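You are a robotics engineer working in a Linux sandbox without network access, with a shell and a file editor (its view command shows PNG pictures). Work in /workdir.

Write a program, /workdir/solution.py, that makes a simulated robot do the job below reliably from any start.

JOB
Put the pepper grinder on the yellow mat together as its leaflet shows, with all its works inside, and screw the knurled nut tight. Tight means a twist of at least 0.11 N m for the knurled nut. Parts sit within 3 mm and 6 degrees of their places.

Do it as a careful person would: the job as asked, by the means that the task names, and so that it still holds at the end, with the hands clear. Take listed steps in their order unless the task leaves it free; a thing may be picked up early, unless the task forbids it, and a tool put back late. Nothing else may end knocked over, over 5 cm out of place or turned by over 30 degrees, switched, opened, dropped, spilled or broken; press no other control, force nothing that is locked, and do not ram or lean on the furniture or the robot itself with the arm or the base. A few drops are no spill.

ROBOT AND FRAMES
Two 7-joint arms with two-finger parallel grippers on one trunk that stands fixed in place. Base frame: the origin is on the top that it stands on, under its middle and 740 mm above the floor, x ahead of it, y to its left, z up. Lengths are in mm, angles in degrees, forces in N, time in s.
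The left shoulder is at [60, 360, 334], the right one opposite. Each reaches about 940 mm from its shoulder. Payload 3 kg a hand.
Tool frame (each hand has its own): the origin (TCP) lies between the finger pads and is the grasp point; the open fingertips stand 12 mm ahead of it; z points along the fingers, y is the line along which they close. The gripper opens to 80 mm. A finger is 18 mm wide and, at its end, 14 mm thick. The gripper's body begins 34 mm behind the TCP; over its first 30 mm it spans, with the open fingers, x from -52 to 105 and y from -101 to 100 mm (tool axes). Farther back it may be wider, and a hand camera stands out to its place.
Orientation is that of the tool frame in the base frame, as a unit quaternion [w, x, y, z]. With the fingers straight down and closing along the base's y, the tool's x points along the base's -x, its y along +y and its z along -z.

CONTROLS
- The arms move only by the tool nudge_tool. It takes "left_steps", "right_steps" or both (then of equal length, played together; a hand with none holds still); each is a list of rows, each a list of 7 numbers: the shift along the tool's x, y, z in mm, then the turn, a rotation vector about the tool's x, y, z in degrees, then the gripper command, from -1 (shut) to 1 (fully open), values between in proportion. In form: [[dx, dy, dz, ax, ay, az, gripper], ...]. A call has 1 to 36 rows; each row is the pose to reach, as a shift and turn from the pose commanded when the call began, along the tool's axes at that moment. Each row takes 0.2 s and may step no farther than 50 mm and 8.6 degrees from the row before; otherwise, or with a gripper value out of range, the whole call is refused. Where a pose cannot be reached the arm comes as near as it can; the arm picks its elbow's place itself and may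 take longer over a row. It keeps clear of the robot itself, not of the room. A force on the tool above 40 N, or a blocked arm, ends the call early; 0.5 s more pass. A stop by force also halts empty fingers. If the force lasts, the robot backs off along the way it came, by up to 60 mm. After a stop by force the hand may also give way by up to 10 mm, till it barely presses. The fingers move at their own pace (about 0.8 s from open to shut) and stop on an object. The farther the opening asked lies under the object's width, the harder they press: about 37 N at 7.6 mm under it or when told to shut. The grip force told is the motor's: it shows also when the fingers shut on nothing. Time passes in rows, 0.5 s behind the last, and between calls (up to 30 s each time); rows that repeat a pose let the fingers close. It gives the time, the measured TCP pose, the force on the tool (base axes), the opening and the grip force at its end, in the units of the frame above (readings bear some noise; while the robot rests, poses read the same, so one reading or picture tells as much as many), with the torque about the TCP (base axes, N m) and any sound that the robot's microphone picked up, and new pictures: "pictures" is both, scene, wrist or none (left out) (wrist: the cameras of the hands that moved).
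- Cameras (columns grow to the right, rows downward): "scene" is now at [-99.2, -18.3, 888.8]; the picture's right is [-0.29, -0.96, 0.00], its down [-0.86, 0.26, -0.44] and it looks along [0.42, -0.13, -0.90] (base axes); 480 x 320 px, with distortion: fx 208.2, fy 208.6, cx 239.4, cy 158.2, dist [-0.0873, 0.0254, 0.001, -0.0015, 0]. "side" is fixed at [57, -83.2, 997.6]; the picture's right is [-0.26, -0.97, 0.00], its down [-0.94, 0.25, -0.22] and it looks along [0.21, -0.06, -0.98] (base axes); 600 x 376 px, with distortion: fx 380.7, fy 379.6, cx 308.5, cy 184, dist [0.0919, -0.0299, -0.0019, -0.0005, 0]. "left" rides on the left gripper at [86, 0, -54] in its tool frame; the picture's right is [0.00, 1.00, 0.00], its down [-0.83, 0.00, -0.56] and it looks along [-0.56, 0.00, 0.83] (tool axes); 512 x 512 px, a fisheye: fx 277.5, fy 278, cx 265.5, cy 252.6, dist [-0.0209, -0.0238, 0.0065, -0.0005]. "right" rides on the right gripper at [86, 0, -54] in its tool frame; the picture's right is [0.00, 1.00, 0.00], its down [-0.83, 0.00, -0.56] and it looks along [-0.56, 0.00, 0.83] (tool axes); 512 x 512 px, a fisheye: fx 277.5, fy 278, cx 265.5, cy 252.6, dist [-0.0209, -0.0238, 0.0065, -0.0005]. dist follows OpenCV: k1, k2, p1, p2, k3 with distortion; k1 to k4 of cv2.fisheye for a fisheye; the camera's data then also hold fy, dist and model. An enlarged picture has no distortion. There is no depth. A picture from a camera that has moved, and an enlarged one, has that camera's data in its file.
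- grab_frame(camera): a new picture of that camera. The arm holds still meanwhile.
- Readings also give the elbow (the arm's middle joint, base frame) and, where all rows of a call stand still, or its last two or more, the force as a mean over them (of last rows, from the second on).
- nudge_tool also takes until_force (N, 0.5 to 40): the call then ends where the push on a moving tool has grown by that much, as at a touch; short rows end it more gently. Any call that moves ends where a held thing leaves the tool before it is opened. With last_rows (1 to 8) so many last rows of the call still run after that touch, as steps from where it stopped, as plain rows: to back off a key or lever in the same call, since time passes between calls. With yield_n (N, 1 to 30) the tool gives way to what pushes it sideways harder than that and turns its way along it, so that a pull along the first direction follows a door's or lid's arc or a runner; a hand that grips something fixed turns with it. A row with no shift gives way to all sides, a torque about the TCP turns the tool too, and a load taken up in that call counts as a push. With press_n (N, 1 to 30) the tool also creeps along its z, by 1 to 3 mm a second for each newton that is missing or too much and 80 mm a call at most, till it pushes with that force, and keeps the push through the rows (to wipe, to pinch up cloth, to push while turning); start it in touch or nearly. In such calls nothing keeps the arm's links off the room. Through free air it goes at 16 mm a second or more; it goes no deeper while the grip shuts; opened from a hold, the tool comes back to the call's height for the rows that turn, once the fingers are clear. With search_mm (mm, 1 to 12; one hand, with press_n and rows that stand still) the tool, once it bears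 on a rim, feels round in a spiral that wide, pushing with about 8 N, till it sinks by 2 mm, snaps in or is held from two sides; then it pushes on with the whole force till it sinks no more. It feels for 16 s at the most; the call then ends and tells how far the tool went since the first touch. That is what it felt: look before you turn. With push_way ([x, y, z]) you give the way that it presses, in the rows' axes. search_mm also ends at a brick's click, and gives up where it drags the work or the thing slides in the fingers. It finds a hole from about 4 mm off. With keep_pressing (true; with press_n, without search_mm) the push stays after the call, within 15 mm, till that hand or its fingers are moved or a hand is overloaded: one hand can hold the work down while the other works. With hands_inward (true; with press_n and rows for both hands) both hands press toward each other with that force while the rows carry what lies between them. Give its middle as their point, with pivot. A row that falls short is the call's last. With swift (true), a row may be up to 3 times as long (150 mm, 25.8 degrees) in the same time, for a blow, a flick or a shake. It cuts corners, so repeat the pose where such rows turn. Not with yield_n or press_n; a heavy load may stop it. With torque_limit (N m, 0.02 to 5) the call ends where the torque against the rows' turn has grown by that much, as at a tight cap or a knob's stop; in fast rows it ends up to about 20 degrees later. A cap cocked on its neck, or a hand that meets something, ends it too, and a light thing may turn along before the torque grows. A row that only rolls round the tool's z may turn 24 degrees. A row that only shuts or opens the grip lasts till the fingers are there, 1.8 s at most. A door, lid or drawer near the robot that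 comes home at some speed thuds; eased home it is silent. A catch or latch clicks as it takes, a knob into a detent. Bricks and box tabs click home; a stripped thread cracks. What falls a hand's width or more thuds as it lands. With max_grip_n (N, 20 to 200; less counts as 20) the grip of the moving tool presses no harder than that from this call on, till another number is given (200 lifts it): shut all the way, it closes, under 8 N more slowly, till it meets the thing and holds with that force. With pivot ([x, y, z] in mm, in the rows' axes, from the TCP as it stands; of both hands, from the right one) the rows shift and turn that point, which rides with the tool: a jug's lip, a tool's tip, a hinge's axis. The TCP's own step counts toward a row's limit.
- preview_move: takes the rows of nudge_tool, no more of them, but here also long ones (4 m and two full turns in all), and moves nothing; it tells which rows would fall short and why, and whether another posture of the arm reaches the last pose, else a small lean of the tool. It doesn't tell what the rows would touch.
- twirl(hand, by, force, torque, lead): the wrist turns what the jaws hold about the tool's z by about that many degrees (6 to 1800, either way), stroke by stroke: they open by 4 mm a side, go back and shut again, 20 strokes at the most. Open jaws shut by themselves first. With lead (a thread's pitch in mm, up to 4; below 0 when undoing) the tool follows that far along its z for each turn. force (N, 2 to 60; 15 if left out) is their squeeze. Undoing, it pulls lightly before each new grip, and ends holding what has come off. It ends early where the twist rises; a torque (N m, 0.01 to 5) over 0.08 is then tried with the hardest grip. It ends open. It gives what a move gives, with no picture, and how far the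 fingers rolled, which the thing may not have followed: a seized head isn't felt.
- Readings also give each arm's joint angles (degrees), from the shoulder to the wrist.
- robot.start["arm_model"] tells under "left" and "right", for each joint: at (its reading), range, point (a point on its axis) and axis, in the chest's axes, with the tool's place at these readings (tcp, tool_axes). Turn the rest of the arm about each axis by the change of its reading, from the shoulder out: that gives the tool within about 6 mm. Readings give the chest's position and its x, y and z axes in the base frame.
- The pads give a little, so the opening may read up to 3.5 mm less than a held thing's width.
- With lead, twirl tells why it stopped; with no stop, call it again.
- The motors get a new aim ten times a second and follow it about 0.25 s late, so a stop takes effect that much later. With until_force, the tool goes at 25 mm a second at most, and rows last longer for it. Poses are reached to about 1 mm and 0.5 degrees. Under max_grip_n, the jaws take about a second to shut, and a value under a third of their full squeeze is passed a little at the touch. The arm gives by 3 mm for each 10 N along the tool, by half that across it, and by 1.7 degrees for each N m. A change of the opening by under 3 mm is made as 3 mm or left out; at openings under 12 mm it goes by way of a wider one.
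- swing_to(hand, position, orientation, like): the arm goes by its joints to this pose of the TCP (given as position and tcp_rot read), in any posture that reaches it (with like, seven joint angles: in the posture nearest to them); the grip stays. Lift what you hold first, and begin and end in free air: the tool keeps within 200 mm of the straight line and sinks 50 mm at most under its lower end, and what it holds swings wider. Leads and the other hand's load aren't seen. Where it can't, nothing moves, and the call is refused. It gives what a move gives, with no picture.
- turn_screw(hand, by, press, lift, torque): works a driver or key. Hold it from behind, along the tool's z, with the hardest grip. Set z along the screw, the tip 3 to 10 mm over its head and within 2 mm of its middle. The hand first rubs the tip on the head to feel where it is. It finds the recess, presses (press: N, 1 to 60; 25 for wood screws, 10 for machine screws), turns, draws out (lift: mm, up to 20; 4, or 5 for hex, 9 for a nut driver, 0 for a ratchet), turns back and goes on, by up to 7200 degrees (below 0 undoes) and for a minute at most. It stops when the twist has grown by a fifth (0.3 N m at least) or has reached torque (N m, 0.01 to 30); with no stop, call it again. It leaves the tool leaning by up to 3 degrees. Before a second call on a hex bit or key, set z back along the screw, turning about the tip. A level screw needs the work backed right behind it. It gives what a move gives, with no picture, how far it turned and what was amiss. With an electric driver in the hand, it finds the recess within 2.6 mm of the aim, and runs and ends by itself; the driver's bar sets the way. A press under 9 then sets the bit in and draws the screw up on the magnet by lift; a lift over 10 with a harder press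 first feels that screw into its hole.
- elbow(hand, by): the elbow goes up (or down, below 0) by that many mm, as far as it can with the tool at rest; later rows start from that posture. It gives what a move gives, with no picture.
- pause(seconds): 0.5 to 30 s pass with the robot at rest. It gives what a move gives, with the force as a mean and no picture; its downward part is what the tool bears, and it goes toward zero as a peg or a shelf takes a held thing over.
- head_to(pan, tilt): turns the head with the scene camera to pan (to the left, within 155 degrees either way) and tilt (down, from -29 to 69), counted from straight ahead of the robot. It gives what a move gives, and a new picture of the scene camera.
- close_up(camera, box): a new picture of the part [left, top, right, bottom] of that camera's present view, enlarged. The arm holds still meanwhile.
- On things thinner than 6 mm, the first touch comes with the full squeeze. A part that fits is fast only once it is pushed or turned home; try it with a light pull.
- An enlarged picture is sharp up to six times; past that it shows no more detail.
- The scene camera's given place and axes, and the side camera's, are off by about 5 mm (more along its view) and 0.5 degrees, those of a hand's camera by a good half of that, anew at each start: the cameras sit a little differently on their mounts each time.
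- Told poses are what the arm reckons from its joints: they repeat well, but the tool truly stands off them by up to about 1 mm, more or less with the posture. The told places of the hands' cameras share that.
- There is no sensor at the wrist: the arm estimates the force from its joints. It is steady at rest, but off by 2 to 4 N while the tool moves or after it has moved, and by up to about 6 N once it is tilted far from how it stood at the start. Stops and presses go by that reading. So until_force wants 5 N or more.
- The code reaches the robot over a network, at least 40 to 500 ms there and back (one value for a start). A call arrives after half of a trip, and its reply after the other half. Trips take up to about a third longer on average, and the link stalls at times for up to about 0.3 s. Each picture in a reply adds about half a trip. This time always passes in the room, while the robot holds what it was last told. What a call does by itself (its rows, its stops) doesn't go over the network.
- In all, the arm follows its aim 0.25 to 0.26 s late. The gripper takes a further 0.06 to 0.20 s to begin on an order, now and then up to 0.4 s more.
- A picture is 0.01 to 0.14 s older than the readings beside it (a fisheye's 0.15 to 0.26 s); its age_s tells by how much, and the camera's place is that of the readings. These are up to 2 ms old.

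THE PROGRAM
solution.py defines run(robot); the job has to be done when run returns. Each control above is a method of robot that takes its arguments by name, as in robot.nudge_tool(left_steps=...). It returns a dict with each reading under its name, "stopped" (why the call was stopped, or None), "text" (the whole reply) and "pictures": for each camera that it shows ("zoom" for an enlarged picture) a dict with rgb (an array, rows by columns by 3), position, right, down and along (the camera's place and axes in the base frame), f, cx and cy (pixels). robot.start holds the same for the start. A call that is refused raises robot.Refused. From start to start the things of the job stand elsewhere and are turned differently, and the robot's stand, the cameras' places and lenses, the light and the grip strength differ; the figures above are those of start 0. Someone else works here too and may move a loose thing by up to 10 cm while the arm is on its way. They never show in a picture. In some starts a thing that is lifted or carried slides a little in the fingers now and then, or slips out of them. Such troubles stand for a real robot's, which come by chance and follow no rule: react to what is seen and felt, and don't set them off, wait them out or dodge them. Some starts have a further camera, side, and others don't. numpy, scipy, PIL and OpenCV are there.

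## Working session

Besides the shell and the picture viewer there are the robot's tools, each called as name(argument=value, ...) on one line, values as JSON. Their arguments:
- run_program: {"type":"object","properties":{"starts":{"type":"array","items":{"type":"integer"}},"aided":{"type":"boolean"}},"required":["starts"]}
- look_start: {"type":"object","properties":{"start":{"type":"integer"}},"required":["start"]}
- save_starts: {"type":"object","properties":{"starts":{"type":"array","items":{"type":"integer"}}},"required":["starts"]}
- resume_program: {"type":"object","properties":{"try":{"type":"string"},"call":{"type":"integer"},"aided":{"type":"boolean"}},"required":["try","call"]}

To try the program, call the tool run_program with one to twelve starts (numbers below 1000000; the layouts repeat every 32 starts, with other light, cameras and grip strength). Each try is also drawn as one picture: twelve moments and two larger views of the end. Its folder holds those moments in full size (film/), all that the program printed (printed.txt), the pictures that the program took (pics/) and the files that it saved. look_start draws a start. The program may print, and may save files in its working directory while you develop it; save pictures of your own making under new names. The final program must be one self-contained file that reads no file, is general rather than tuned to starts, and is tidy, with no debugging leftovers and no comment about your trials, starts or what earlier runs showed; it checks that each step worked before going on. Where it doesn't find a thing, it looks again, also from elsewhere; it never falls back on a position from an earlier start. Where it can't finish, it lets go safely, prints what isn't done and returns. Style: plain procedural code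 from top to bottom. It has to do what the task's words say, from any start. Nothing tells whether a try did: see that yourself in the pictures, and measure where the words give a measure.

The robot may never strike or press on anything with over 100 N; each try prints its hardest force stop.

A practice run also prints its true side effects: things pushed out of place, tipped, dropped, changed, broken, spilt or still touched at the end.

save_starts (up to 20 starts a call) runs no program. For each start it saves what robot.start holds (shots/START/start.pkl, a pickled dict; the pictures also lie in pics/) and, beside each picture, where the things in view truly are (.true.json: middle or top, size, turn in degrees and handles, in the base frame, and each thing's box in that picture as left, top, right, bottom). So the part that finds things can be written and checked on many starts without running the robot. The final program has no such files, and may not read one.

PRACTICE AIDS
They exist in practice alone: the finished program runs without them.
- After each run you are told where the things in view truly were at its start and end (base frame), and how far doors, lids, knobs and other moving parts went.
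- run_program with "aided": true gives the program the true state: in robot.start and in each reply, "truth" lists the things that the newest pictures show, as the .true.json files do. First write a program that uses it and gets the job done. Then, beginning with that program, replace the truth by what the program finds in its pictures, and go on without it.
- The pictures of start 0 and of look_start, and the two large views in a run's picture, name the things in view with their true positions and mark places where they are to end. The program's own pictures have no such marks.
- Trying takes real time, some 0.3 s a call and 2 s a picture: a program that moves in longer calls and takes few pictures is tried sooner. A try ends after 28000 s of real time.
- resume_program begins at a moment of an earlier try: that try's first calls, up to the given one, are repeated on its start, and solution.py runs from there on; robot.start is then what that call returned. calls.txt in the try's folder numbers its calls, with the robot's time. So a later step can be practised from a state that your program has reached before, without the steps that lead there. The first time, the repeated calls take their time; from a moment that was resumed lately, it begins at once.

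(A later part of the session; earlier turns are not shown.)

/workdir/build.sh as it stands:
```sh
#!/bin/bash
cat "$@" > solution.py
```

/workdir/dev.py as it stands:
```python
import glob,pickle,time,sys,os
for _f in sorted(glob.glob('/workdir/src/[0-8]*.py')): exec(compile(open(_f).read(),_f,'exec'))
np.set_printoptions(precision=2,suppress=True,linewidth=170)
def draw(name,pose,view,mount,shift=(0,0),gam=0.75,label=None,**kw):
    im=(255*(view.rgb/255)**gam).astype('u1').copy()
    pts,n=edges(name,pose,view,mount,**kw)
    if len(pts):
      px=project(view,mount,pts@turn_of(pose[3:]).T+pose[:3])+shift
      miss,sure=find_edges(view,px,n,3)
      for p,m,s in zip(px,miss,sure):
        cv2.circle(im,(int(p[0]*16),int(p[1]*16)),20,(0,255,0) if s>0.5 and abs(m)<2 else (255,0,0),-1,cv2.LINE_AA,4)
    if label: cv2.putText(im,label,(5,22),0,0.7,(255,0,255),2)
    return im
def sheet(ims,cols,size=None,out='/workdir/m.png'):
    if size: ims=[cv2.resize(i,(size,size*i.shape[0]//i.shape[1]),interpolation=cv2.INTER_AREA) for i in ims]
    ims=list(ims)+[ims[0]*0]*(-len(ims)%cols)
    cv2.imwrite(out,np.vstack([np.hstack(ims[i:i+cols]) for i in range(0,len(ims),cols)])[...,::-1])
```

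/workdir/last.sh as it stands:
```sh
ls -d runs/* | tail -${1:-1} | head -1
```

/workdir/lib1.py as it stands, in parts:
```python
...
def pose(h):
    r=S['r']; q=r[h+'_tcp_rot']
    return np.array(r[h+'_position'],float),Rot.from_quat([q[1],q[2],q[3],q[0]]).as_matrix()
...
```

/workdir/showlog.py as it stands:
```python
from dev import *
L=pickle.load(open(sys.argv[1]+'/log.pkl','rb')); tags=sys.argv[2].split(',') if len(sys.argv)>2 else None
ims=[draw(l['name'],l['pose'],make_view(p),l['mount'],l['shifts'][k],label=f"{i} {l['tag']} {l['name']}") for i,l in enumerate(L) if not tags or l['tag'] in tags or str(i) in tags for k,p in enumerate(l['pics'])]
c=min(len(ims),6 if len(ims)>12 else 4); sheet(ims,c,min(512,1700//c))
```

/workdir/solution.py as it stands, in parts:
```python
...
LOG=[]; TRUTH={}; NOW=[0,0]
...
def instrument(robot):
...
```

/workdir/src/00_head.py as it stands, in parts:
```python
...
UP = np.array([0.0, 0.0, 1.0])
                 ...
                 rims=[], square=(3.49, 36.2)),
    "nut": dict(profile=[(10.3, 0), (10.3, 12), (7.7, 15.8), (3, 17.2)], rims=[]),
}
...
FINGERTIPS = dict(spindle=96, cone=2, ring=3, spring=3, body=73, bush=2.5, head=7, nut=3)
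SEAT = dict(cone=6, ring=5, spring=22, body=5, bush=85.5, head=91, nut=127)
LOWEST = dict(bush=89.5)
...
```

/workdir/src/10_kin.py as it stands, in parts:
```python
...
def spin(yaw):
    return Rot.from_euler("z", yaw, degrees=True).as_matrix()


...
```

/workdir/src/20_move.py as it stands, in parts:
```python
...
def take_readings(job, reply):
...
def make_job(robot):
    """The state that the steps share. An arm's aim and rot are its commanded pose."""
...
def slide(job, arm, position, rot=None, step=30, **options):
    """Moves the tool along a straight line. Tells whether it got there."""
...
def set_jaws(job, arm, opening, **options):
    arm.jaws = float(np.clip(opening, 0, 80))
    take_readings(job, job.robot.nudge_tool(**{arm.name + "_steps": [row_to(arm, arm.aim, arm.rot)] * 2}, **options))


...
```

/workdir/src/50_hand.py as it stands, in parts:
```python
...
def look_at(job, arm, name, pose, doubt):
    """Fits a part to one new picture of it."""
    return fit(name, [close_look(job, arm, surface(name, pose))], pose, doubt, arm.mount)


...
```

resume_program(try="015_start14", call=126, aided=true)

```text
start 14: the program ran to its end; ended at 288 s after 62 calls; force stops 0; side effects: pm knob is still touched; picture: runs/016_start14/film.png
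truly, at the start (base frame, mm): grinder spindle middle [467.0, -200.0, 67.0], turned -18.0 degrees; grinding cone middle [362.0, -141.0, 9.0], turned 144.0 degrees; grinding ring middle [279.0, -173.0, 9.0], turned 59.0 degrees; grinder spring middle [285.0, -269.0, 10.0], turned 138.0 degrees; grinder body middle [465.0, -74.0, 43.0], turned 87.0 degrees; guide bush middle [337.0, -89.0, 6.0], turned 99.0 degrees; grinder head middle [369.0, -308.0, 18.0], turned -91.0 degrees; knurled nut middle [365.0, -371.0, 9.0], turned -119.0 degrees; leaflet middle [640.0, -197.0, 133.0], turned -90.0 degrees; cheese slate middle [425.0, 95.0, 7.0], turned -90.0 degrees; goat cheese box middle [425.0, 180.0, 14.0], turned -80.0 degrees
truly, at the end (base frame, mm): grinder spindle middle [467.0, -198.0, 67.0], turned -18.0 degrees; grinding cone middle [467.0, -198.0, 15.0], turned 163.0 degrees; grinding ring middle [468.0, -198.0, 15.0], turned 36.0 degrees; grinder spring middle [467.0, -198.0, 33.0], turned 57.0 degrees; grinder body middle [467.0, -199.0, 49.0], turned -132.0 degrees; guide bush middle [468.0, -199.0, 93.0], turned -82.0 degrees; grinder head middle [467.0, -199.0, 110.0], turned 163.0 degrees; knurled nut middle [467.0, -199.0, 142.0], turned -119.0 degrees; leaflet middle [640.0, -197.0, 133.0], turned -90.0 degrees; cheese slate middle [425.0, 95.0, 7.0], turned -90.0 degrees; gauze panel middle [346.0, 450.0, 48.0], turned -90.0 degrees; gauze panel middle [388.0, 450.0, 48.0], turned -90.0 degrees; gauze panel middle [304.0, 450.0, 48.0], turned -90.0 degrees; cheese safe frame middle [328.0, 295.0, 57.0], turned -90.0 degrees; gauze panel middle [262.0, 450.0, 48.0], turned -90.0 degrees; cheese safe roof middle [290.0, 132.0, 16.0], turned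 -90.0 degrees
, as far along as the tool got"]
30 False bush foot 86.5 [0.1 0.8 3.1]
  [15] fit 1 run2 bush [ 466.57 -199.52   86.85   -0.1     0.29   -0.03] d [ 0.56  0.5   0.35 -0.1   0.29 -0.03] found [0.57]
  [18] enter #0 of 38 lean 0 cost 1.3 gap 23 [ 369.  -308.    19.3] [  12.  -27.   -3.  164.   -2.   43. -123.]
  [20] fit 2 take head [ 369.07 -309.46   -0.12    0.      0.    -91.07] d [ 0.07 -1.46 -0.42  0.    0.   -0.07] found [0.86]
  [26] fit 3 check_load head [ 394.59 -303.36  200.76    0.68    0.89  -91.05] d [-0.62  0.76 -0.12  0.68  0.89  0.02] found [0.95]
  [28] enter #0 of 4 lean  cost 0.0 gap 36 [ 465.67 -200.04  111.11] [ 21.   2.  -0. 134.  -0.  45.  -7.]
  [32] fit 4 bring_over spindle [ 467.06 -199.58   -0.47   -0.02    0.05  -18.47] d [ 1.05  0.44 -1.03 -0.02  0.05 -0.17] found [0.77 0.77]
  [33] fit 5 check_load head [ 516.85 -154.66  149.35    0.08    0.08  161.5 ] d [ 0.4   0.22  0.59  0.08  0.08 -0.2 ] found [0.96]
DBG insert (0, 0, 0) depth 41.082782372184994 of 42.0 [ 0.5 -0.6  1.4]
  [39] fit 6 put_on head [ 467.09 -199.82   91.82    0.04    0.24  -18.38] d [ 0.04 -0.24 -0.18  0.04  0.24  0.09] found [0.76]
  [42] enter #0 of 8 lean 0 cost 2.1 gap 40 [ 365.  -371.    15.3] [ 27. -30. -33. 164. -23.  44.  29.]
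  [44] fit 7 take nut [ 364.59 -371.99    0.35    0.     -0.     -0.01] d [-0.41 -0.99  0.05  0.   -0.   -0.01] found [0.59]
  [50] fit 8 check_load nut [ 399.57 -372.21  200.28    0.25   -0.27   -0.02] d [-0.21  0.09 -0.56  0.25 -0.27 -0.01] found [0.47]
  [52] enter #0 of 16 lean  cost 0.0 gap 39 [ 467.36 -199.61  141.84] [ 21.  -1.  -6. 139.  -0.  43.  31.]
  [56] fit 9 bring_over spindle [ 466.59 -199.75    0.01   -0.01    0.03  -18.45] d [-0.47 -0.16  0.48  0.01 -0.02  0.02] found [0.44 0.5 ]
  [57] fit 10 check_load nut [ 535.23 -199.46  148.74   -0.12   -0.22   -0.05] d [-0.06 -0.58  0.16 -0.12 -0.22 -0.02] found [0.61]
  [60] >> nudge_tool ["stopped in row 6 (right hand): the force on the tool changed by as much as was asked; the commanded pose now lies on the row's line, as far along as the tool got"]
False depth 0.5643727203662081 [ 1.5  0.3 -0.1]
  [61] fit 11 run2 nut [ 467.25 -198.33  133.44   -0.     -0.05   -0.05] d [ 0.17  0.39 -0.   -0.   -0.05 -0.  ] found [0.42]
last call 62 [ 467.09 -199.19  148.6 ] [[-0.97  0.26 -0.01]
 [ 0.26  0.97 -0.  ]
 [ 0.01 -0.   -1.  ]] namespace(name='nut', foot=array([ 0.16, -0.55, 15.16]), rot=array([[-0.97,  0.26,  0.01],
       [ 0.26,  0.97, -0.  ],
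       [-0.01, -0.  , -1.  ]]))
```

```bash
cd /workdir && cut -c1-260 $(./last.sh)/printed.txt | sed -n 1,13p; tail -3 $(./last.sh)/calls.txt; python3 showlog.py $(./last.sh) 1,6,7,8,9,10,11
```

```text
['arm_model', 'chest axes', 'chest position', 'head pan, tilt', 'left_elbow', 'left_ft_force', 'left_grip_force', 'left_joint angles', 'left_opening', 'left_position', 'left_tcp_rot', 'left_wrist_torque', 'pictures', "right joints allow a turn about the tool's
  [1] fit 0 run2 bush [ 466.26 -200.02   89.96   -0.1     0.04   -0.09] d [ 0.25 -0.    0.96 -0.1   0.04 -0.09] found [0.7]
13.1 [ 1.5 -0.8 -1.7]
  [4] >> nudge_tool ["stopped in row 5 (right hand): the force on the tool changed by as much as was asked; the commanded pose now lies on the row's line, as far along as the tool got"]
6 False bush foot 90.39999999999999 [ 0.7 -0.2  2.1]
  [6] >> nudge_tool ["stopped in row 9 (right hand): the force on the tool changed by as much as was asked; the commanded pose now lies on the row's line, as far along as the tool got"]
12 False bush foot 88.1 [-1.1 -1.2  1.8]
  [8] >> nudge_tool ["stopped in row 11 (right hand): the force on the tool changed by as much as was asked; the commanded pose now lies on the row's line, as far along as the tool got"]
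18 False bush foot 87.6 [-0.1  0.9  0.6]
  [10] >> nudge_tool ["stopped in row 13 (right hand): the force on the tool changed by as much as was asked; the commanded pose now lies on the row's line, as far along as the tool got"]
24 False bush foot 86.69999999999999 [-0.3  0.3  1.7]
  [12] >> nudge_tool ["stopped in row 14 (right hand): the force on the tool changed by as much as was asked; the commanded pose now lies on the row's line, as far along as the tool got"]
30 False bush foot 86.5 [0.1 0.8 3.1]
186 287.0 s nudge_tool
187 287.1 s close_up
188 288.0 s nudge_tool
```

View /workdir/m.png

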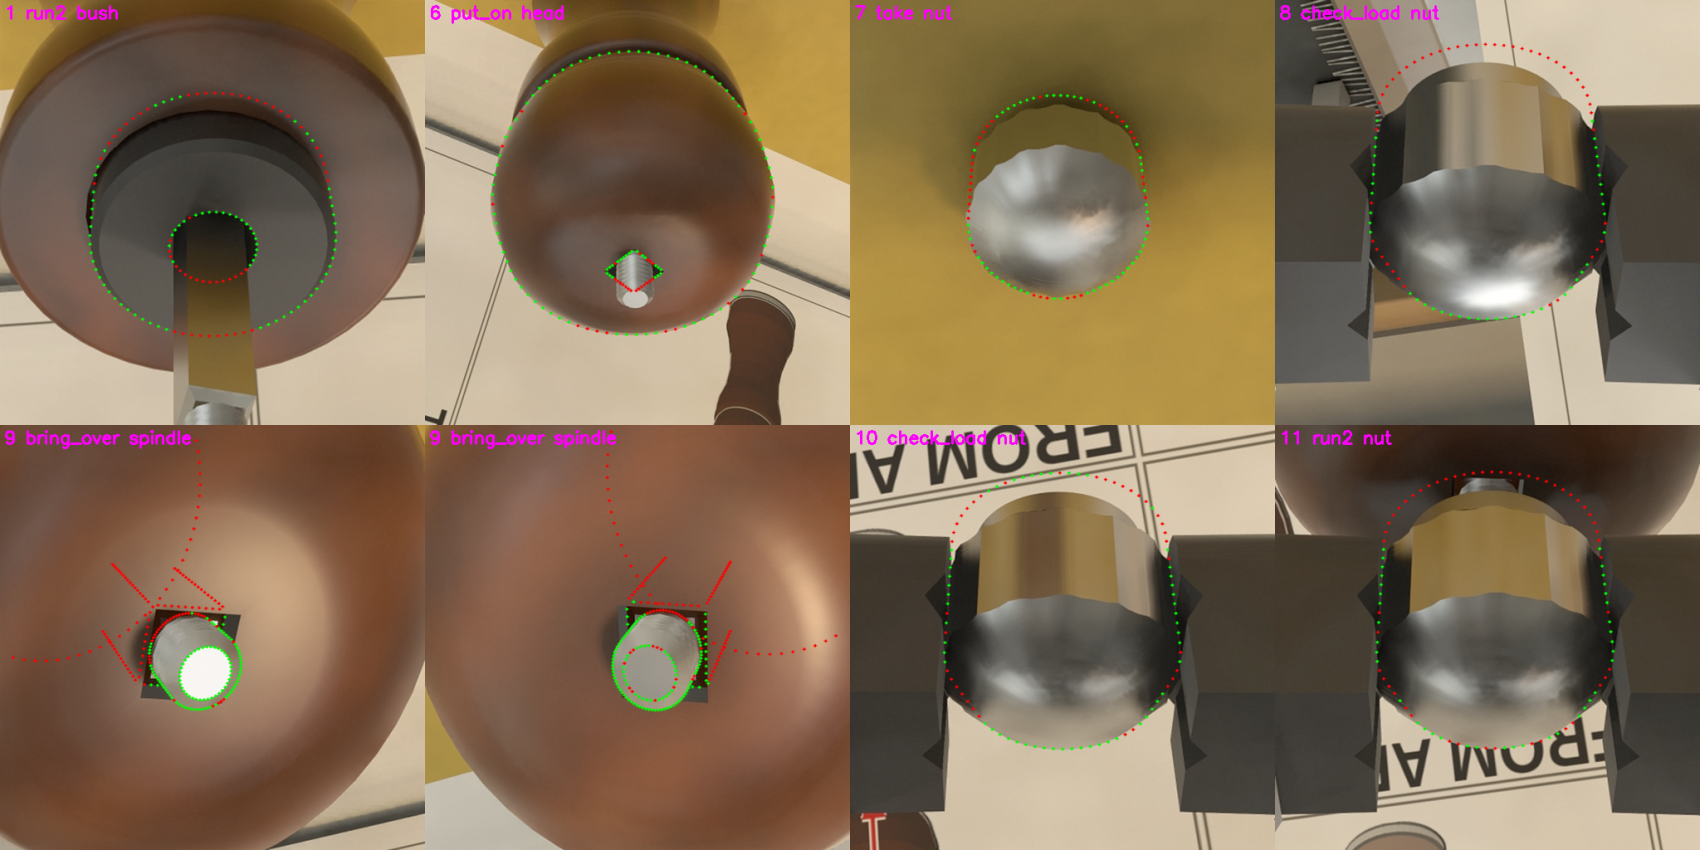

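```bash
cd /workdir && cat > src/92_res.py <<'EOF'
def run(robot):
  instrument(robot)
  try: run2(robot)
  finally: pickle.dump(LOG,open('log.pkl','wb'))
def run2(robot):
    print(robot.start['text'])
    job=make_job(robot); arm=job.arms['right']; arm.jaws=0
    arm.mount=np.array([-3.74,-0.05,-0.65,0.41,0.08,-0.02])
    job.places=dict(spindle=np.array([466.6,-199.75,0.3,0,0,-18.3]))
    def show(tag): print(tag,arm.position,'yaw %.0f'%np.degrees(np.arctan2(-arm.measured_rot[1,0],-arm.measured_rot[0,0])),'j7',arm.joints[6],'F',arm.force,'T',arm.torque,'open',arm.opening)
    show('start')
    for by in (90,360,720,720):
        r=robot.twirl(hand='right',by=by,lead=1.0,torque=0.08); take_readings(job,r); show(by); print(r['text'].split('\n')[-1])
        arm.aim,arm.rot=arm.position,arm.measured_rot
        look_at(job,arm,'nut',np.array([*arm.position-15.2*UP,0,0,0]),[1,1,1,1,1,1])
        print(TRUTH)
EOF
./build.sh src/00* src/10* src/20* src/30* src/50* src/85_dbg.txt src/92_res.py
```

```text
(no output)
```

resume_program(try="016_start14", call=188, aided=true)

```text
start 14: the program crashed; ended at 288 s after 0 calls; force stops 0; side effects: pm knob is still touched; picture: runs/017_start14/film.png
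truly, at the start (base frame, mm): grinder spindle middle [467.0, -200.0, 67.0], turned -18.0 degrees; grinding cone middle [362.0, -141.0, 9.0], turned 144.0 degrees; grinding ring middle [279.0, -173.0, 9.0], turned 59.0 degrees; grinder spring middle [285.0, -269.0, 10.0], turned 138.0 degrees; grinder body middle [465.0, -74.0, 43.0], turned 87.0 degrees; guide bush middle [337.0, -89.0, 6.0], turned 99.0 degrees; grinder head middle [369.0, -308.0, 18.0], turned -91.0 degrees; knurled nut middle [365.0, -371.0, 9.0], turned -119.0 degrees; leaflet middle [640.0, -197.0, 133.0], turned -90.0 degrees; cheese slate middle [425.0, 95.0, 7.0], turned -90.0 degrees; goat cheese box middle [425.0, 180.0, 14.0], turned -80.0 degrees
truly, at the end (base frame, mm): grinder spindle middle [467.0, -198.0, 67.0], turned -18.0 degrees; grinder body middle [467.0, -199.0, 49.0], turned -132.0 degrees; guide bush middle [468.0, -199.0, 93.0], turned -82.0 degrees; grinder head middle [467.0, -199.0, 110.0], turned 163.0 degrees; knurled nut middle [467.0, -199.0, 142.0], turned -119.0 degrees; leaflet middle [640.0, -197.0, 133.0], turned -90.0 degrees; cheese slate middle [425.0, 95.0, 7.0], turned -90.0 degrees; gauze panel middle [346.0, 450.0, 48.0], turned -90.0 degrees; gauze panel middle [388.0, 450.0, 48.0], turned -90.0 degrees; gauze panel middle [304.0, 450.0, 48.0], turned -90.0 degrees; cheese safe frame middle [328.0, 295.0, 57.0], turned -90.0 degrees; gauze panel middle [262.0, 450.0, 48.0], turned -90.0 degrees; cheese safe roof middle [290.0, 132.0, 16.0], turned -90.0 degrees; goat cheese box middle [425.0, 180.0, 14.0], turned -80.0 degrees; panel holder middle [325.0, 450.0, 9.0], turned -90.0 degrees; thumb nut middle [219.0, 330.0, 8.0], turned -90.0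 degrees
time_s: 288.0
left_position: [349.9, 329.8, 399.9]
left_tcp_rot: [0.001, -0.001, 1.0, 0.001]
left_ft_force: [0.1, -1.8, 0.6]
left_mean force: [0.12, -1.71, 0.66]
left_wrist_torque: [0.18, 0.0, 0.05]
left_opening: 80.0
left_grip_force: 0.1
left_joint angles: [6.0, -50.1, 0.0, 151.3, -0.1, 78.8, 6.1]
left_elbow: [-128.9, 380.1, 600.0]
right_position: [467.3, -198.7, 148.8]
right_tcp_rot: [-0.004, 0.132, 0.991, 0.0]
right_ft_force: [1.9, 1.2, -0.2]
right_mean force: [1.77, 0.84, -0.36]
right_wrist_torque: [0.16, 0.11, -0.07]
right_opening: 20.0
right_grip_force: 27.8
right_joint angles: [23.8, 1.1, -2.2, 149.0, 0.6, 30.2, 36.1]
right_elbow: [141.9, -327.0, 648.0]
right joints allow a turn about the tool's z of: [80.0, -240.0]
chest position: [-0.1, -0.2, 334.1]
chest axes: [[1.0, 0.0, 0.0], [0.0, 1.0, 0.0], [0.0, 0.0, 1.0]]
head pan, tilt: [-19.4, 58.9]
Traceback (most recent call last):
  File "solution.py", line 707, in run
    try: run2(robot)
         ~~~~^^^^^^^
  File "solution.py", line 711, in run2
    job=make_job(robot); arm=job.arms['right']; arm.jaws=0
  File "solution.py", line 250, in make_job
    shoulder=chest + chest_axes @ model["point"][0], lens=start["pictures"][name],
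                                                          ~~~~~~~~~~~~~~~~~^^^^^^
KeyError: 'right'
```

```bash
cd /workdir && cut -c1-420 $(./last.sh)/printed.txt | head -34; python3 showlog.py $(./last.sh)
```

```text
time_s: 288.0
left_position: [349.9, 329.8, 399.9]
left_tcp_rot: [0.001, -0.001, 1.0, 0.001]
left_ft_force: [0.1, -1.8, 0.6]
left_mean force: [0.12, -1.71, 0.66]
left_wrist_torque: [0.18, 0.0, 0.05]
left_opening: 80.0
left_grip_force: 0.1
left_joint angles: [6.0, -50.1, 0.0, 151.3, -0.1, 78.8, 6.1]
left_elbow: [-128.9, 380.1, 600.0]
right_position: [467.3, -198.7, 148.8]
right_tcp_rot: [-0.004, 0.132, 0.991, 0.0]
right_ft_force: [1.9, 1.2, -0.2]
right_mean force: [1.77, 0.84, -0.36]
right_wrist_torque: [0.16, 0.11, -0.07]
right_opening: 20.0
right_grip_force: 27.8
right_joint angles: [23.8, 1.1, -2.2, 149.0, 0.6, 30.2, 36.1]
right_elbow: [141.9, -327.0, 648.0]
right joints allow a turn about the tool's z of: [80.0, -240.0]
chest position: [-0.1, -0.2, 334.1]
chest axes: [[1.0, 0.0, 0.0], [0.0, 1.0, 0.0], [0.0, 0.0, 1.0]]
head pan, tilt: [-19.4, 58.9]
Traceback (most recent call last):
  File "solution.py", line 707, in run
    try: run2(robot)
         ~~~~^^^^^^^
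  File "solution.py", line 711, in run2
    job=make_job(robot); arm=job.arms['right']; arm.jaws=0
  File "solution.py", line 250, in make_jobTraceback (most recent call last):
  File "/workdir/showlog.py", line 4, in <module>
    c=min(len(ims),6 if len(ims)>12 else 4); sheet(ims,c,min(512,1700//c))
                                                                 ~~~~^^~
ZeroDivisionError: integer division or modulo by zero
```

```bash
cd /workdir && python3 - <<'EOF'
s=open('src/92_res.py').read()
s=s.replace("    print(robot.start['text'])\n    job=make_job(robot); arm=job.arms['right']; arm.jaws=0","    robot.start['pictures']=pickle.load(open('/workdir/shots/14/start.pkl','rb'))['pictures']\n    job=make_job(robot); arm=job.arms['right']; arm.jaws=0")
open('src/92_res.py','w').write(s)
EOF
./build.sh src/00* src/10* src/20* src/30* src/50* src/85_dbg.txt src/92_res.py
```

```text
(no output)
```

resume_program(try="016_start14", call=188, aided=true)

```text
start 14: the program ran to its end; ended at 442 s after 8 calls; force stops 0; side effects: none; picture: runs/018_start14/film.png
truly, at the start (base frame, mm): grinder spindle middle [467.0, -200.0, 67.0], turned -18.0 degrees; grinding cone middle [362.0, -141.0, 9.0], turned 144.0 degrees; grinding ring middle [279.0, -173.0, 9.0], turned 59.0 degrees; grinder spring middle [285.0, -269.0, 10.0], turned 138.0 degrees; grinder body middle [465.0, -74.0, 43.0], turned 87.0 degrees; guide bush middle [337.0, -89.0, 6.0], turned 99.0 degrees; grinder head middle [369.0, -308.0, 18.0], turned -91.0 degrees; knurled nut middle [365.0, -371.0, 9.0], turned -119.0 degrees; leaflet middle [640.0, -197.0, 133.0], turned -90.0 degrees; cheese slate middle [425.0, 95.0, 7.0], turned -90.0 degrees; goat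 cheese box middle [425.0, 180.0, 14.0], turned -80.0 degrees
truly, at the end (base frame, mm): grinder spindle middle [472.0, -202.0, 67.0], turned 128.0 degrees; grinder body middle [472.0, -201.0, 49.0], turned 14.0 degrees; grinder head middle [472.0, -202.0, 110.0], turned -51.0 degrees; knurled nut middle [472.0, -202.0, 138.0], turned 147.0 degrees; leaflet middle [640.0, -197.0, 133.0], turned -90.0 degrees; cheese slate middle [425.0, 95.0, 7.0], turned -90.0 degrees; gauze panel middle [346.0, 450.0, 48.0], turned -90.0 degrees; gauze panel middle [388.0, 450.0, 48.0], turned -90.0 degrees; gauze panel middle [304.0, 450.0, 48.0], turned -90.0 degrees; cheese safe frame middle [328.0, 295.0, 57.0], turned -90.0 degrees; gauze panel middle [262.0, 450.0, 48.0], turned -90.0 degrees; cheese safe roof middle [290.0, 132.0, 16.0], turned -90.0 degrees; goat cheese box middle [425.0, 180.0, 14.0], turned -80.0 degrees; panel holder middle [325.0, 450.0, 9.0], turned -90.0 degrees; thumb nut middle [219.0, 330.0, 8.0], turned -90.0 degrees; thumb nut middle [219.0, 260.0, 8.0], turned -90.0 degrees
start [ 467.3 -198.7  148.8] yaw -15 j7 36.1 F [ 1.9  1.2 -0.2] T [ 0.16  0.11 -0.07] open 20.0
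  [1] >> twirl ['fingers rolled: 90.0', 'strokes: 2']
90 [ 466.5 -198.7  148.1] yaw -45 j7 66.2 F [ 1.7  0.  -0.3] T [-0.19  0.18  0.08] open 32.3
strokes: 2
  [2] fit 0 run2 nut [ 467.44 -200.11  134.22    0.2     0.12    0.  ] d [ 0.94 -1.41  1.32  0.2   0.12  0.  ] found [0.42]
{'spindle': array([ 467., -199.,   67.,  -25.,    0.]), 'body': array([ 467., -200.,   49., -139.,    0.]), 'head': array([ 467., -199.,  110.,  156.,    0.]), 'nut': array([ 467., -199.,  142.,  152.,    0.])}
  [3] >> twirl ['fingers rolled: 360.0', 'strokes: 3']
360 [ 466.3 -198.8  147. ] yaw -46 j7 67.3 F [ 1.8  1.6 -1.3] T [-0.16  0.29  0.03] open 32.3
strokes: 3
  [4] fit 1 run2 nut [ 467.44 -200.2   133.13    0.3     0.14    0.01] d [ 1.14 -1.4   1.33  0.3   0.14  0.01] found [0.42]
{'spindle': array([ 467., -199.,   67.,  -40.,    0.]), 'body': array([ 467., -200.,   49., -154.,    0.]), 'head': array([ 467., -199.,  110.,  141.,    0.]), 'nut': array([ 467., -199.,  141.,  150.,    0.])}
  [5] >> twirl ['fingers rolled: 720.0', 'strokes: 5']
720 [ 466.6 -198.1  144.5] yaw -46 j7 67.0 F [ 1.  -1.7 -1.6] T [0.28 0.22 0.14] open 32.2
strokes: 5
  [6] fit 2 run2 nut [ 466.81 -199.    131.17    0.01   -0.1    -0.  ] d [ 0.21 -0.9   1.87  0.01 -0.1  -0.  ] found [0.43]
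{'spindle': array([ 468., -200.,   67., -109.,    0.]), 'body': array([ 467., -200.,   49.,  137.,    0.]), 'head': array([ 468., -200.,  110.,   72.,    0.]), 'nut': array([ 468., -200.,  139.,  148.,    0.])}
  [7] >> twirl ['fingers rolled: 720.0', 'strokes: 5']
720 [ 467.4 -199.3  142.1] yaw -46 j7 68.4 F [ 3.4  0.1 -0.2] T [-0.08  0.42  0.06] open 32.3
strokes: 5
  [8] fit 3 run2 nut [ 466.82 -201.01  128.55    0.2    -0.09   -0.  ] d [-0.58 -1.71  1.65  0.2  -0.09 -0.  ] found [0.19]
{'spindle': array([ 472., -202.,   67.,  128.,    0.]), 'body': array([ 472., -201.,   49.,   14.,    0.]), 'head': array([ 472., -202.,  110.,  -51.,    0.]), 'nut': array([ 472., -202.,  138.,  147.,    0.])}
```

```bash
cd /workdir && cut -c1-420 $(./last.sh)/printed.txt | head -14; python3 showlog.py $(./last.sh)
```

```text
start [ 467.3 -198.7  148.8] yaw -15 j7 36.1 F [ 1.9  1.2 -0.2] T [ 0.16  0.11 -0.07] open 20.0
  [1] >> twirl ['fingers rolled: 90.0', 'strokes: 2']
90 [ 466.5 -198.7  148.1] yaw -45 j7 66.2 F [ 1.7  0.  -0.3] T [-0.19  0.18  0.08] open 32.3
strokes: 2
  [2] fit 0 run2 nut [ 467.44 -200.11  134.22    0.2     0.12    0.  ] d [ 0.94 -1.41  1.32  0.2   0.12  0.  ] found [0.42]
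{'spindle': array([ 467., -199.,   67.,  -25.,    0.]), 'body': array([ 467., -200.,   49., -139.,    0.]), 'head': array([ 467., -199.,  110.,  156.,    0.]), 'nut': array([ 467., -199.,  142.,  152.,    0.])}
  [3] >> twirl ['fingers rolled: 360.0', 'strokes: 3']
360 [ 466.3 -198.8  147. ] yaw -46 j7 67.3 F [ 1.8  1.6 -1.3] T [-0.16  0.29  0.03] open 32.3
strokes: 3
  [4] fit 1 run2 nut [ 467.44 -200.2   133.13    0.3     0.14    0.01] d [ 1.14 -1.4   1.33  0.3   0.14  0.01] found [0.42]
{'spindle': array([ 467., -199.,   67.,  -40.,    0.]), 'body': array([ 467., -200.,   49., -154.,    0.]), 'head': array([ 467., -199.,  110.,  141.,    0.]), 'nut': array([ 467., -199.,  141.,  150.,    0.])}
  [5] >> twirl ['fingers rolled: 720.0', 'strokes: 5']
720 [ 466.6 -198.1  144.5] yaw -46 j7 67.0 F [ 1.  -1.7 -1.6] T [0.28 0.22 0.14] open 32.2
strokes: 5
```

```bash
cd /workdir && python3 - <<'EOF'
s=open('src/00_head.py').read()
s=s.replace('''"nut": dict(profile=[(10.3, 0), (10.3, 12), (7.7, 15.8), (3, 17.2)], rims=[]),''','''"nut": dict(profile=[(8.3, 0), (10.3, 3), (10.3, 12), (7.7, 15.8), (3, 17.2)], rims=[]),''')
s=s.replace("SEAT = dict(cone=6, ring=5, spring=22, body=5, bush=85.5, head=91, nut=127)","SEAT = dict(cone=5.7, ring=5.5, spring=22.5, body=5.8, bush=86.4, head=91.7, nut=127.8)")
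open('src/00_head.py','w').write(s)
EOF
cat > src/92_res.py <<'EOF'
def run(robot):
  instrument(robot)
  try: run2(robot)
  finally: pickle.dump(LOG,open('log.pkl','wb'))
def run2(robot):
    robot.start['pictures']=pickle.load(open('/workdir/shots/14/start.pkl','rb'))['pictures']
    job=make_job(robot); arm=job.arms['right']; arm.jaws=0
    arm.mount=np.array([-3.74,-0.05,-0.65,0.41,0.08,-0.02])
    arm.aim=np.array([467.09,-199.19,148.6])
    def yaw(): return np.degrees(np.arctan2(-arm.measured_rot[1,0],-arm.measured_rot[0,0]))
    def show(tag): print(tag,arm.position,'yaw %.0f'%yaw(),'j7',arm.joints[6],'F',arm.force,'T',arm.torque,'open',arm.opening)
    def roll(by,step=20,**kw):
        n=int(np.ceil(abs(by)/step)); j=arm.joints[6]
        r=robot.nudge_tool(right_steps=[[0,0,0,0,0,by*(k+1)/n,arm.jaws/40-1] for k in range(n)],**kw); take_readings(job,r)
        arm.rot=spin(-by)@arm.rot if not r['stopped'] else arm.measured_rot
        if 'press_n' in kw: arm.aim=np.array([*arm.aim[:2],arm.position[2]])
        return r
    show('start')
    roll(-225); show('back')
    for k in range(9):
        r=roll(290,press_n=10,torque_limit=0.25); show('turned')
        set_jaws(job,arm,40); show('opened')
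        s=look_at(job,arm,'nut',np.array([*arm.position-15.2*UP,0,0,0]),[1,1,1,.1,.1,1])
        print({k:TRUTH[k].tolist() for k in('spindle','nut') if k in TRUTH})
        roll(-190-arm.joints[6],24); slide(job,arm,s.pose[:3]+15.2*UP); set_jaws(job,arm,0); show('gripped')
        if r['stopped'] and s.pose[2]<129: break
    print('last call',NOW[0])
EOF
./build.sh src/00* src/10* src/20* src/30* src/50* src/85_dbg.txt src/92_res.py
```

```text
(no output)
```

resume_program(try="016_start14", call=188, aided=true)

```text
start 14: the program ran to its end; ended at 320 s after 19 calls; force stops 0; side effects: pm knob is still touched; picture: runs/019_start14/film.png
truly, at the start (base frame, mm): grinder spindle middle [467.0, -200.0, 67.0], turned -18.0 degrees; grinding cone middle [362.0, -141.0, 9.0], turned 144.0 degrees; grinding ring middle [279.0, -173.0, 9.0], turned 59.0 degrees; grinder spring middle [285.0, -269.0, 10.0], turned 138.0 degrees; grinder body middle [465.0, -74.0, 43.0], turned 87.0 degrees; guide bush middle [337.0, -89.0, 6.0], turned 99.0 degrees; grinder head middle [369.0, -308.0, 18.0], turned -91.0 degrees; knurled nut middle [365.0, -371.0, 9.0], turned -119.0 degrees; leaflet middle [640.0, -197.0, 133.0], turned -90.0 degrees; cheese slate middle [425.0, 95.0, 7.0], turned -90.0 degrees; goat cheese box middle [425.0, 180.0, 14.0], turned -80.0 degrees
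truly, at the end (base frame, mm): grinder spindle middle [470.0, -198.0, 67.0], turned -154.0 degrees; grinder body middle [469.0, -198.0, 49.0], turned 92.0 degrees; grinder head middle [470.0, -198.0, 110.0], turned 27.0 degrees; knurled nut middle [470.0, -198.0, 141.0], turned -26.0 degrees; leaflet middle [640.0, -197.0, 133.0], turned -90.0 degrees; cheese slate middle [425.0, 95.0, 7.0], turned -90.0 degrees; gauze panel middle [346.0, 450.0, 48.0], turned -90.0 degrees; gauze panel middle [388.0, 450.0, 48.0], turned -90.0 degrees; gauze panel middle [304.0, 450.0, 48.0], turned -90.0 degrees; cheese safe frame middle [328.0, 295.0, 57.0], turned -90.0 degrees; gauze panel middle [262.0, 450.0, 48.0], turned -90.0 degrees; cheese safe roof middle [290.0, 132.0, 16.0], turned -90.0 degrees; goat cheese box middle [425.0, 180.0, 14.0], turned -80.0 degrees; panel holder middle [325.0, 450.0, 9.0], turned -90.0 degrees; thumb nut middle [219.0, 330.0, 8.0], turned -90.0 degrees; thumb nut middle [219.0, 260.0, 8.0], turned -90.0 degrees
start [ 467.3 -198.7  148.8] yaw -15 j7 36.1 F [ 1.9  1.2 -0.2] T [ 0.16  0.11 -0.07] open 20.0
back [ 467.7 -198.6  148.7] yaw -150 j7 -187.9 F [ 1.9 -0.1 -0.9] T [ 0.06  0.22 -0.05] open 20.0
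  [2] >> nudge_tool ['stopped in row 6 (right hand): the torque grew by the amount asked; the commanded pose is now the measured one']
turned [ 468.5 -198.7  148.2] yaw 108 j7 -86.6 F [ 1.3 -1.1  1.7] T [0.17 0.28 0.02] open 20.0
opened [ 468.4 -198.7  148.2] yaw 108 j7 -86.6 F [ 1.7 -0.4  0.5] T [ 0.2   0.24 -0.01] open 40.0
  [4] fit 0 run2 nut [ 467.76 -198.73  132.58   -0.     -0.     -0.02] d [-0.64 -0.03 -0.42 -0.   -0.   -0.02] found [0.57]
{'spindle': [468.0, -199.0, 67.0, -154.0, 0.0], 'nut': [468.0, -199.0, 142.0, 4.0, 0.0]}
gripped [ 468.8 -198.   148. ] yaw -149 j7 -189.7 F [ 1.3 -2.3 -0.4] T [0.22 0.11 0.12] open 20.2
turned [ 469.6 -197.4  146.7] yaw -79 j7 100.8 F [-0.5 -0.5  9.7] T [-0.05  0.19  0.04] open 20.1
opened [ 469.4 -197.4  146.6] yaw -79 j7 100.8 F [ 2.6  0.6 -0.4] T [-0.04  0.16  0.03] open 40.1
  [10] fit 1 run2 nut [ 467.87 -199.4   131.98    0.     -0.      0.01] d [-1.53 -2.    0.58  0.   -0.    0.01] found [0.61]
{'spindle': [468.0, -198.0, 67.0, -155.0, 0.0], 'nut': [468.0, -198.0, 141.0, 73.0, 0.0]}
gripped [ 468.5 -198.8  142.8] yaw -148 j7 -190.2 F [ 3.  -1.5 -0.9] T [ 0.06  0.39 -0.02] open 20.1
  [14] >> nudge_tool ['stopped in row 6 (right hand): the torque grew by the amount asked; the commanded pose is now the measured one']
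turned [ 469.5 -199.   141.6] yaw 114 j7 -91.7 F [ 1.9 -0.7  1.5] T [0.09 0.18 0.13] open 19.9
opened [ 469.5 -198.9  141.5] yaw 114 j7 -91.7 F [ 2.  -0.2  2. ] T [0.1  0.13 0.12] open 39.9
  [16] fit 2 run2 nut [ 469.13 -197.64  127.49   -0.     -0.      0.03] d [-0.37  1.26  1.19 -0.   -0.    0.03] found [0.22]
{'spindle': [470.0, -198.0, 67.0, -154.0, 0.0], 'nut': [470.0, -198.0, 141.0, -26.0, 0.0]}
gripped [ 471.3 -197.3  142.2] yaw -148 j7 -189.8 F [0.7 0.9 0.9] T [-0.13 -0.01  0.11] open 20.1
last call 19
```

```bash
cd /workdir && cut -c1-300 $(./last.sh)/printed.txt | head -44; python3 showlog.py $(./last.sh)
```

```text
start [ 467.3 -198.7  148.8] yaw -15 j7 36.1 F [ 1.9  1.2 -0.2] T [ 0.16  0.11 -0.07] open 20.0
back [ 467.7 -198.6  148.7] yaw -150 j7 -187.9 F [ 1.9 -0.1 -0.9] T [ 0.06  0.22 -0.05] open 20.0
  [2] >> nudge_tool ['stopped in row 6 (right hand): the torque grew by the amount asked; the commanded pose is now the measured one']
turned [ 468.5 -198.7  148.2] yaw 108 j7 -86.6 F [ 1.3 -1.1  1.7] T [0.17 0.28 0.02] open 20.0
opened [ 468.4 -198.7  148.2] yaw 108 j7 -86.6 F [ 1.7 -0.4  0.5] T [ 0.2   0.24 -0.01] open 40.0
  [4] fit 0 run2 nut [ 467.76 -198.73  132.58   -0.     -0.     -0.02] d [-0.64 -0.03 -0.42 -0.   -0.   -0.02] found [0.57]
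{'spindle': [468.0, -199.0, 67.0, -154.0, 0.0], 'nut': [468.0, -199.0, 142.0, 4.0, 0.0]}
gripped [ 468.8 -198.   148. ] yaw -149 j7 -189.7 F [ 1.3 -2.3 -0.4] T [0.22 0.11 0.12] open 20.2
turned [ 469.6 -197.4  146.7] yaw -79 j7 100.8 F [-0.5 -0.5  9.7] T [-0.05  0.19  0.04] open 20.1
opened [ 469.4 -197.4  146.6] yaw -79 j7 100.8 F [ 2.6  0.6 -0.4] T [-0.04  0.16  0.03] open 40.1
  [10] fit 1 run2 nut [ 467.87 -199.4   131.98    0.     -0.      0.01] d [-1.53 -2.    0.58  0.   -0.    0.01] found [0.61]
{'spindle': [468.0, -198.0, 67.0, -155.0, 0.0], 'nut': [468.0, -198.0, 141.0, 73.0, 0.0]}
gripped [ 468.5 -198.8  142.8] yaw -148 j7 -190.2 F [ 3.  -1.5 -0.9] T [ 0.06  0.39 -0.02] open 20.1
  [14] >> nudge_tool ['stopped in row 6 (right hand): the torque grew by the amount asked; the commanded pose is now the measured one']
turned [ 469.5 -199.   141.6] yaw 114 j7 -91.7 F [ 1.9 -0.7  1.5] T [0.09 0.18 0.13] open 19.9
opened [ 469.5 -198.9  141.5] yaw 114 j7 -91.7 F [ 2.  -0.2  2. ] T [0.1  0.13 0.12] open 39.9
  [16] fit 2 run2 nut [ 469.13 -197.64  127.49   -0.     -0.      0.03] d [-0.37  1.26  1.19 -0.   -0.    0.03] found [0.22]
{'spindle': [470.0, -198.0, 67.0, -154.0, 0.0], 'nut': [470.0, -198.0, 141.0, -26.0, 0.0]}
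gripped [ 471.3 -197.3  142.2] yaw -148 j7 -189.8 F [0.7 0.9 0.9] T [-0.13 -0.01  0.11] open 20.1
last call 19
```

```bash
cd /workdir && python3 - <<'EOF'
s=open('src/92_res.py').read()
a=s.index("    show('start')")
s=s[:a]+'''    def tr(): print('   ',{k:TRUTH[k].tolist() for k in('spindle','nut') if k in TRUTH})
    show('start')
    first=True
    for k in range(9):
        fwd=105-arm.joints[6]; back=-195-arm.joints[6]
        n=int(np.ceil(fwd/24)); g=40/40-1
        rows=[[0,0,0,0,0,0,-1]]*2+[[0,0,0,0,0,fwd*(i+1)/n,-1] for i in range(n)]+[[0,0,0,0,0,fwd,g]]*2+[[0,0,0,0,0,fwd+(back-fwd)*(i+1)/13,g] for i in range(13)]
        r=robot.nudge_tool(right_steps=rows,press_n=8); take_readings(job,r); arm.rot=spin(-back)@arm.rot; arm.jaws=40
        show('stroke'); print('   off',arm.position-arm.aim,r['time_s'])
        s=look_at(job,arm,'nut',np.array([*arm.position-15.2*UP,0,0,0]),[1,1,1,.1,.1,1]); tr()
        slide(job,arm,s.pose[:3]+15.5*UP); set_jaws(job,arm,0,max_grip_n=60); show('gripped')
        if s.pose[2]<128.9: break
    print('last call',NOW[0],arm.aim)
EOF
open('src/92_res.py','w').write(s)
EOF
./build.sh src/00* src/10* src/20* src/30* src/50* src/85_dbg.txt src/92_res.py; tail -18 solution.py
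```

```text
  File "<stdin>", line 3
    s=s[:a]+'''    def tr(): print('   ',{k:TRUTH[k].tolist() for k in('spindle','nut') if k in TRUTH})
            ^
SyntaxError: unterminated triple-quoted string literal (detected at line 15)
bash: syntax error near unexpected token `'src/92_res.py','w''
bash: `open('src/92_res.py','w').write(s)'
```

```bash
cd /workdir && sed -n '1,/^    show(.start.)/p' src/92_res.py > /tmp/head.py && cp /tmp/head.py src/92_head.txt && cat /tmp/head.py - > src/92_res.py <<'EOF'
    def tr(): print('   ',{k:TRUTH[k].tolist() for k in('spindle','nut') if k in TRUTH})
    for k in range(9):
        fwd=105-arm.joints[6]; back=-195-arm.joints[6]
        n=int(np.ceil(fwd/24)); g=40/40-1
        rows=[[0,0,0,0,0,0,-1]]*2+[[0,0,0,0,0,fwd*(i+1)/n,-1] for i in range(n)]+[[0,0,0,0,0,fwd,g]]*2+[[0,0,0,0,0,fwd+(back-fwd)*(i+1)/13,g] for i in range(13)]
        r=robot.nudge_tool(right_steps=rows,press_n=8); take_readings(job,r); arm.rot=spin(-back)@arm.rot; arm.jaws=40
        show('stroke'); print('   off',arm.position-arm.aim,r['time_s'])
        s=look_at(job,arm,'nut',np.array([*arm.position-15.2*UP,0,0,0]),[1,1,1,.1,.1,1]); tr()
        slide(job,arm,s.pose[:3]+15.5*UP); set_jaws(job,arm,0,max_grip_n=60); show('gripped')
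        if s.pose[2]<128.9: break
    print('last call',NOW[0],arm.aim)
EOF
./build.sh src/00* src/10* src/20* src/30* src/50* src/85_dbg.txt src/92_res.py
```

```text
(no output)
```

resume_program(try="016_start14", call=188, aided=true)

```text
start 14: the program ran to its end; ended at 296 s after 4 calls; force stops 1, the hardest at 56 N; side effects: pm head is still touched; pm knob is still touched; picture: runs/020_start14/film.png
truly, at the start (base frame, mm): grinder spindle middle [467.0, -200.0, 67.0], turned -18.0 degrees; grinding cone middle [362.0, -141.0, 9.0], turned 144.0 degrees; grinding ring middle [279.0, -173.0, 9.0], turned 59.0 degrees; grinder spring middle [285.0, -269.0, 10.0], turned 138.0 degrees; grinder body middle [465.0, -74.0, 43.0], turned 87.0 degrees; guide bush middle [337.0, -89.0, 6.0], turned 99.0 degrees; grinder head middle [369.0, -308.0, 18.0], turned -91.0 degrees; knurled nut middle [365.0, -371.0, 9.0], turned -119.0 degrees; leaflet middle [640.0, -197.0, 133.0], turned -90.0 degrees; cheese slate middle [425.0, 95.0, 7.0], turned -90.0 degrees; goat cheese box middle [425.0, 180.0, 14.0], turned -80.0 degrees
truly, at the end (base frame, mm): grinder spindle middle [479.0, -194.0, 67.0], turned 175.0 degrees; grinder body middle [478.0, -193.0, 49.0], turned 66.0 degrees; grinder head middle [479.0, -194.0, 110.0], turned 1.0 degrees; knurled nut middle [479.0, -194.0, 142.0], turned 3.0 degrees; leaflet middle [640.0, -197.0, 133.0], turned -90.0 degrees; cheese slate middle [425.0, 95.0, 7.0], turned -90.0 degrees; gauze panel middle [346.0, 450.0, 48.0], turned -90.0 degrees; gauze panel middle [388.0, 450.0, 48.0], turned -90.0 degrees; gauze panel middle [304.0, 450.0, 48.0], turned -90.0 degrees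; cheese safe frame middle [328.0, 295.0, 57.0], turned -90.0 degrees; gauze panel middle [262.0, 450.0, 48.0], turned -90.0 degrees; cheese safe roof middle [290.0, 132.0, 16.0], turned -90.0 degrees; goat cheese box middle [425.0, 180.0, 14.0], turned -80.0 degrees; panel holder middle [325.0, 450.0, 9.0], turned -90.0 degrees; thumb nut middle [219.0, 330.0, 8.0], turned -90.0 degrees; thumb nut middle [219.0, 260.0, 8.0], turned -90.0 degrees
start [ 467.3 -198.7  148.8] yaw -15 j7 36.1 F [ 1.9  1.2 -0.2] T [ 0.16  0.11 -0.07] open 20.0
stroke [ 468.9 -198.4  136.3] yaw -144 j7 -193.8 F [ 0.6 -1.9  9.8] T [ 0.17 -0.03  0.01] open 37.7
   off [  1.81   0.79 -12.3 ] 294.3
  [2] fit 0 run2 nut [ 469.17 -200.09  121.81    0.      0.      0.01] d [ 0.27 -1.69  0.71  0.    0.    0.01] found [0.26]
    {'spindle': [475.0, -194.0, 67.0, 169.0, 0.0], 'nut': [475.0, -194.0, 142.0, 1.0, 0.0]}
  [4] >> nudge_tool ['stops so far: 1, the hardest at 56 N', 'stopped in row 1 (right hand): the force on the tool passed its limit at 56 N (the readings are from after the stop); the commanded pose is now the measured one']
gripped [ 471.4 -198.9  140.3] yaw -143 j7 -194.9 F [-0.8 -1.6 -3.7] T [0.11 0.07 0.03] open 20.5
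last call 4 [ 469.17 -200.09  137.31]
```

```bash
cd /workdir && cut -c1-300 $(./last.sh)/printed.txt | head -14; python3 showlog.py $(./last.sh)
```

```text
start [ 467.3 -198.7  148.8] yaw -15 j7 36.1 F [ 1.9  1.2 -0.2] T [ 0.16  0.11 -0.07] open 20.0
stroke [ 468.9 -198.4  136.3] yaw -144 j7 -193.8 F [ 0.6 -1.9  9.8] T [ 0.17 -0.03  0.01] open 37.7
   off [  1.81   0.79 -12.3 ] 294.3
  [2] fit 0 run2 nut [ 469.17 -200.09  121.81    0.      0.      0.01] d [ 0.27 -1.69  0.71  0.    0.    0.01] found [0.26]
    {'spindle': [475.0, -194.0, 67.0, 169.0, 0.0], 'nut': [475.0, -194.0, 142.0, 1.0, 0.0]}
  [4] >> nudge_tool ['stops so far: 1, the hardest at 56 N', 'stopped in row 1 (right hand): the force on the tool passed its limit at 56 N (the readings are from after the stop); the commanded pose is now the measured one']
gripped [ 471.4 -198.9  140.3] yaw -143 j7 -194.9 F [-0.8 -1.6 -3.7] T [0.11 0.07 0.03] open 20.5
last call 4 [ 469.17 -200.09  137.31]
```

```bash
cd /workdir && cat src/92_head.txt - > src/92_res.py <<'EOF'
    def tr(): print('   ',{k:TRUTH[k].tolist() for k in('spindle','nut') if k in TRUTH})
    def stroke(by,sink,step=20,**kw):
        n=int(np.ceil(abs(by)/step)); g=arm.jaws/40-1
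        rows=[[0,0,sink,0,0,0,g]]*2*(sink!=0)+[[0,0,sink+by*(i+1)/n/360*(g<-.9),0,0,by*(i+1)/n,g] for i in range(n)]
        r=robot.nudge_tool(right_steps=rows,**kw); take_readings(job,r); arm.aim=arm.aim+arm.rot[:,2]*rows[-1][2]; arm.rot=spin(-by)@arm.rot
        return r
    set_jaws(job,arm,0,max_grip_n=60)
    for k in range(10):
        stroke(105-arm.joints[6],3); show('stroke')
        slide(job,arm,arm.aim+3*UP); set_jaws(job,arm,36)
        stroke(-195-arm.joints[6],0,24)
        s=look_at(job,arm,'nut',np.array([*arm.position-15.2*UP,0,0,0]),[1,1,1,.1,.1,1]); tr()
        slide(job,arm,s.pose[:3]+15.5*UP); set_jaws(job,arm,0); show('gripped')
        print('call',NOW[0],arm.aim)
EOF
./build.sh src/00* src/10* src/20* src/30* src/50* src/85_dbg.txt src/92_res.py
```

```text
(no output)
```

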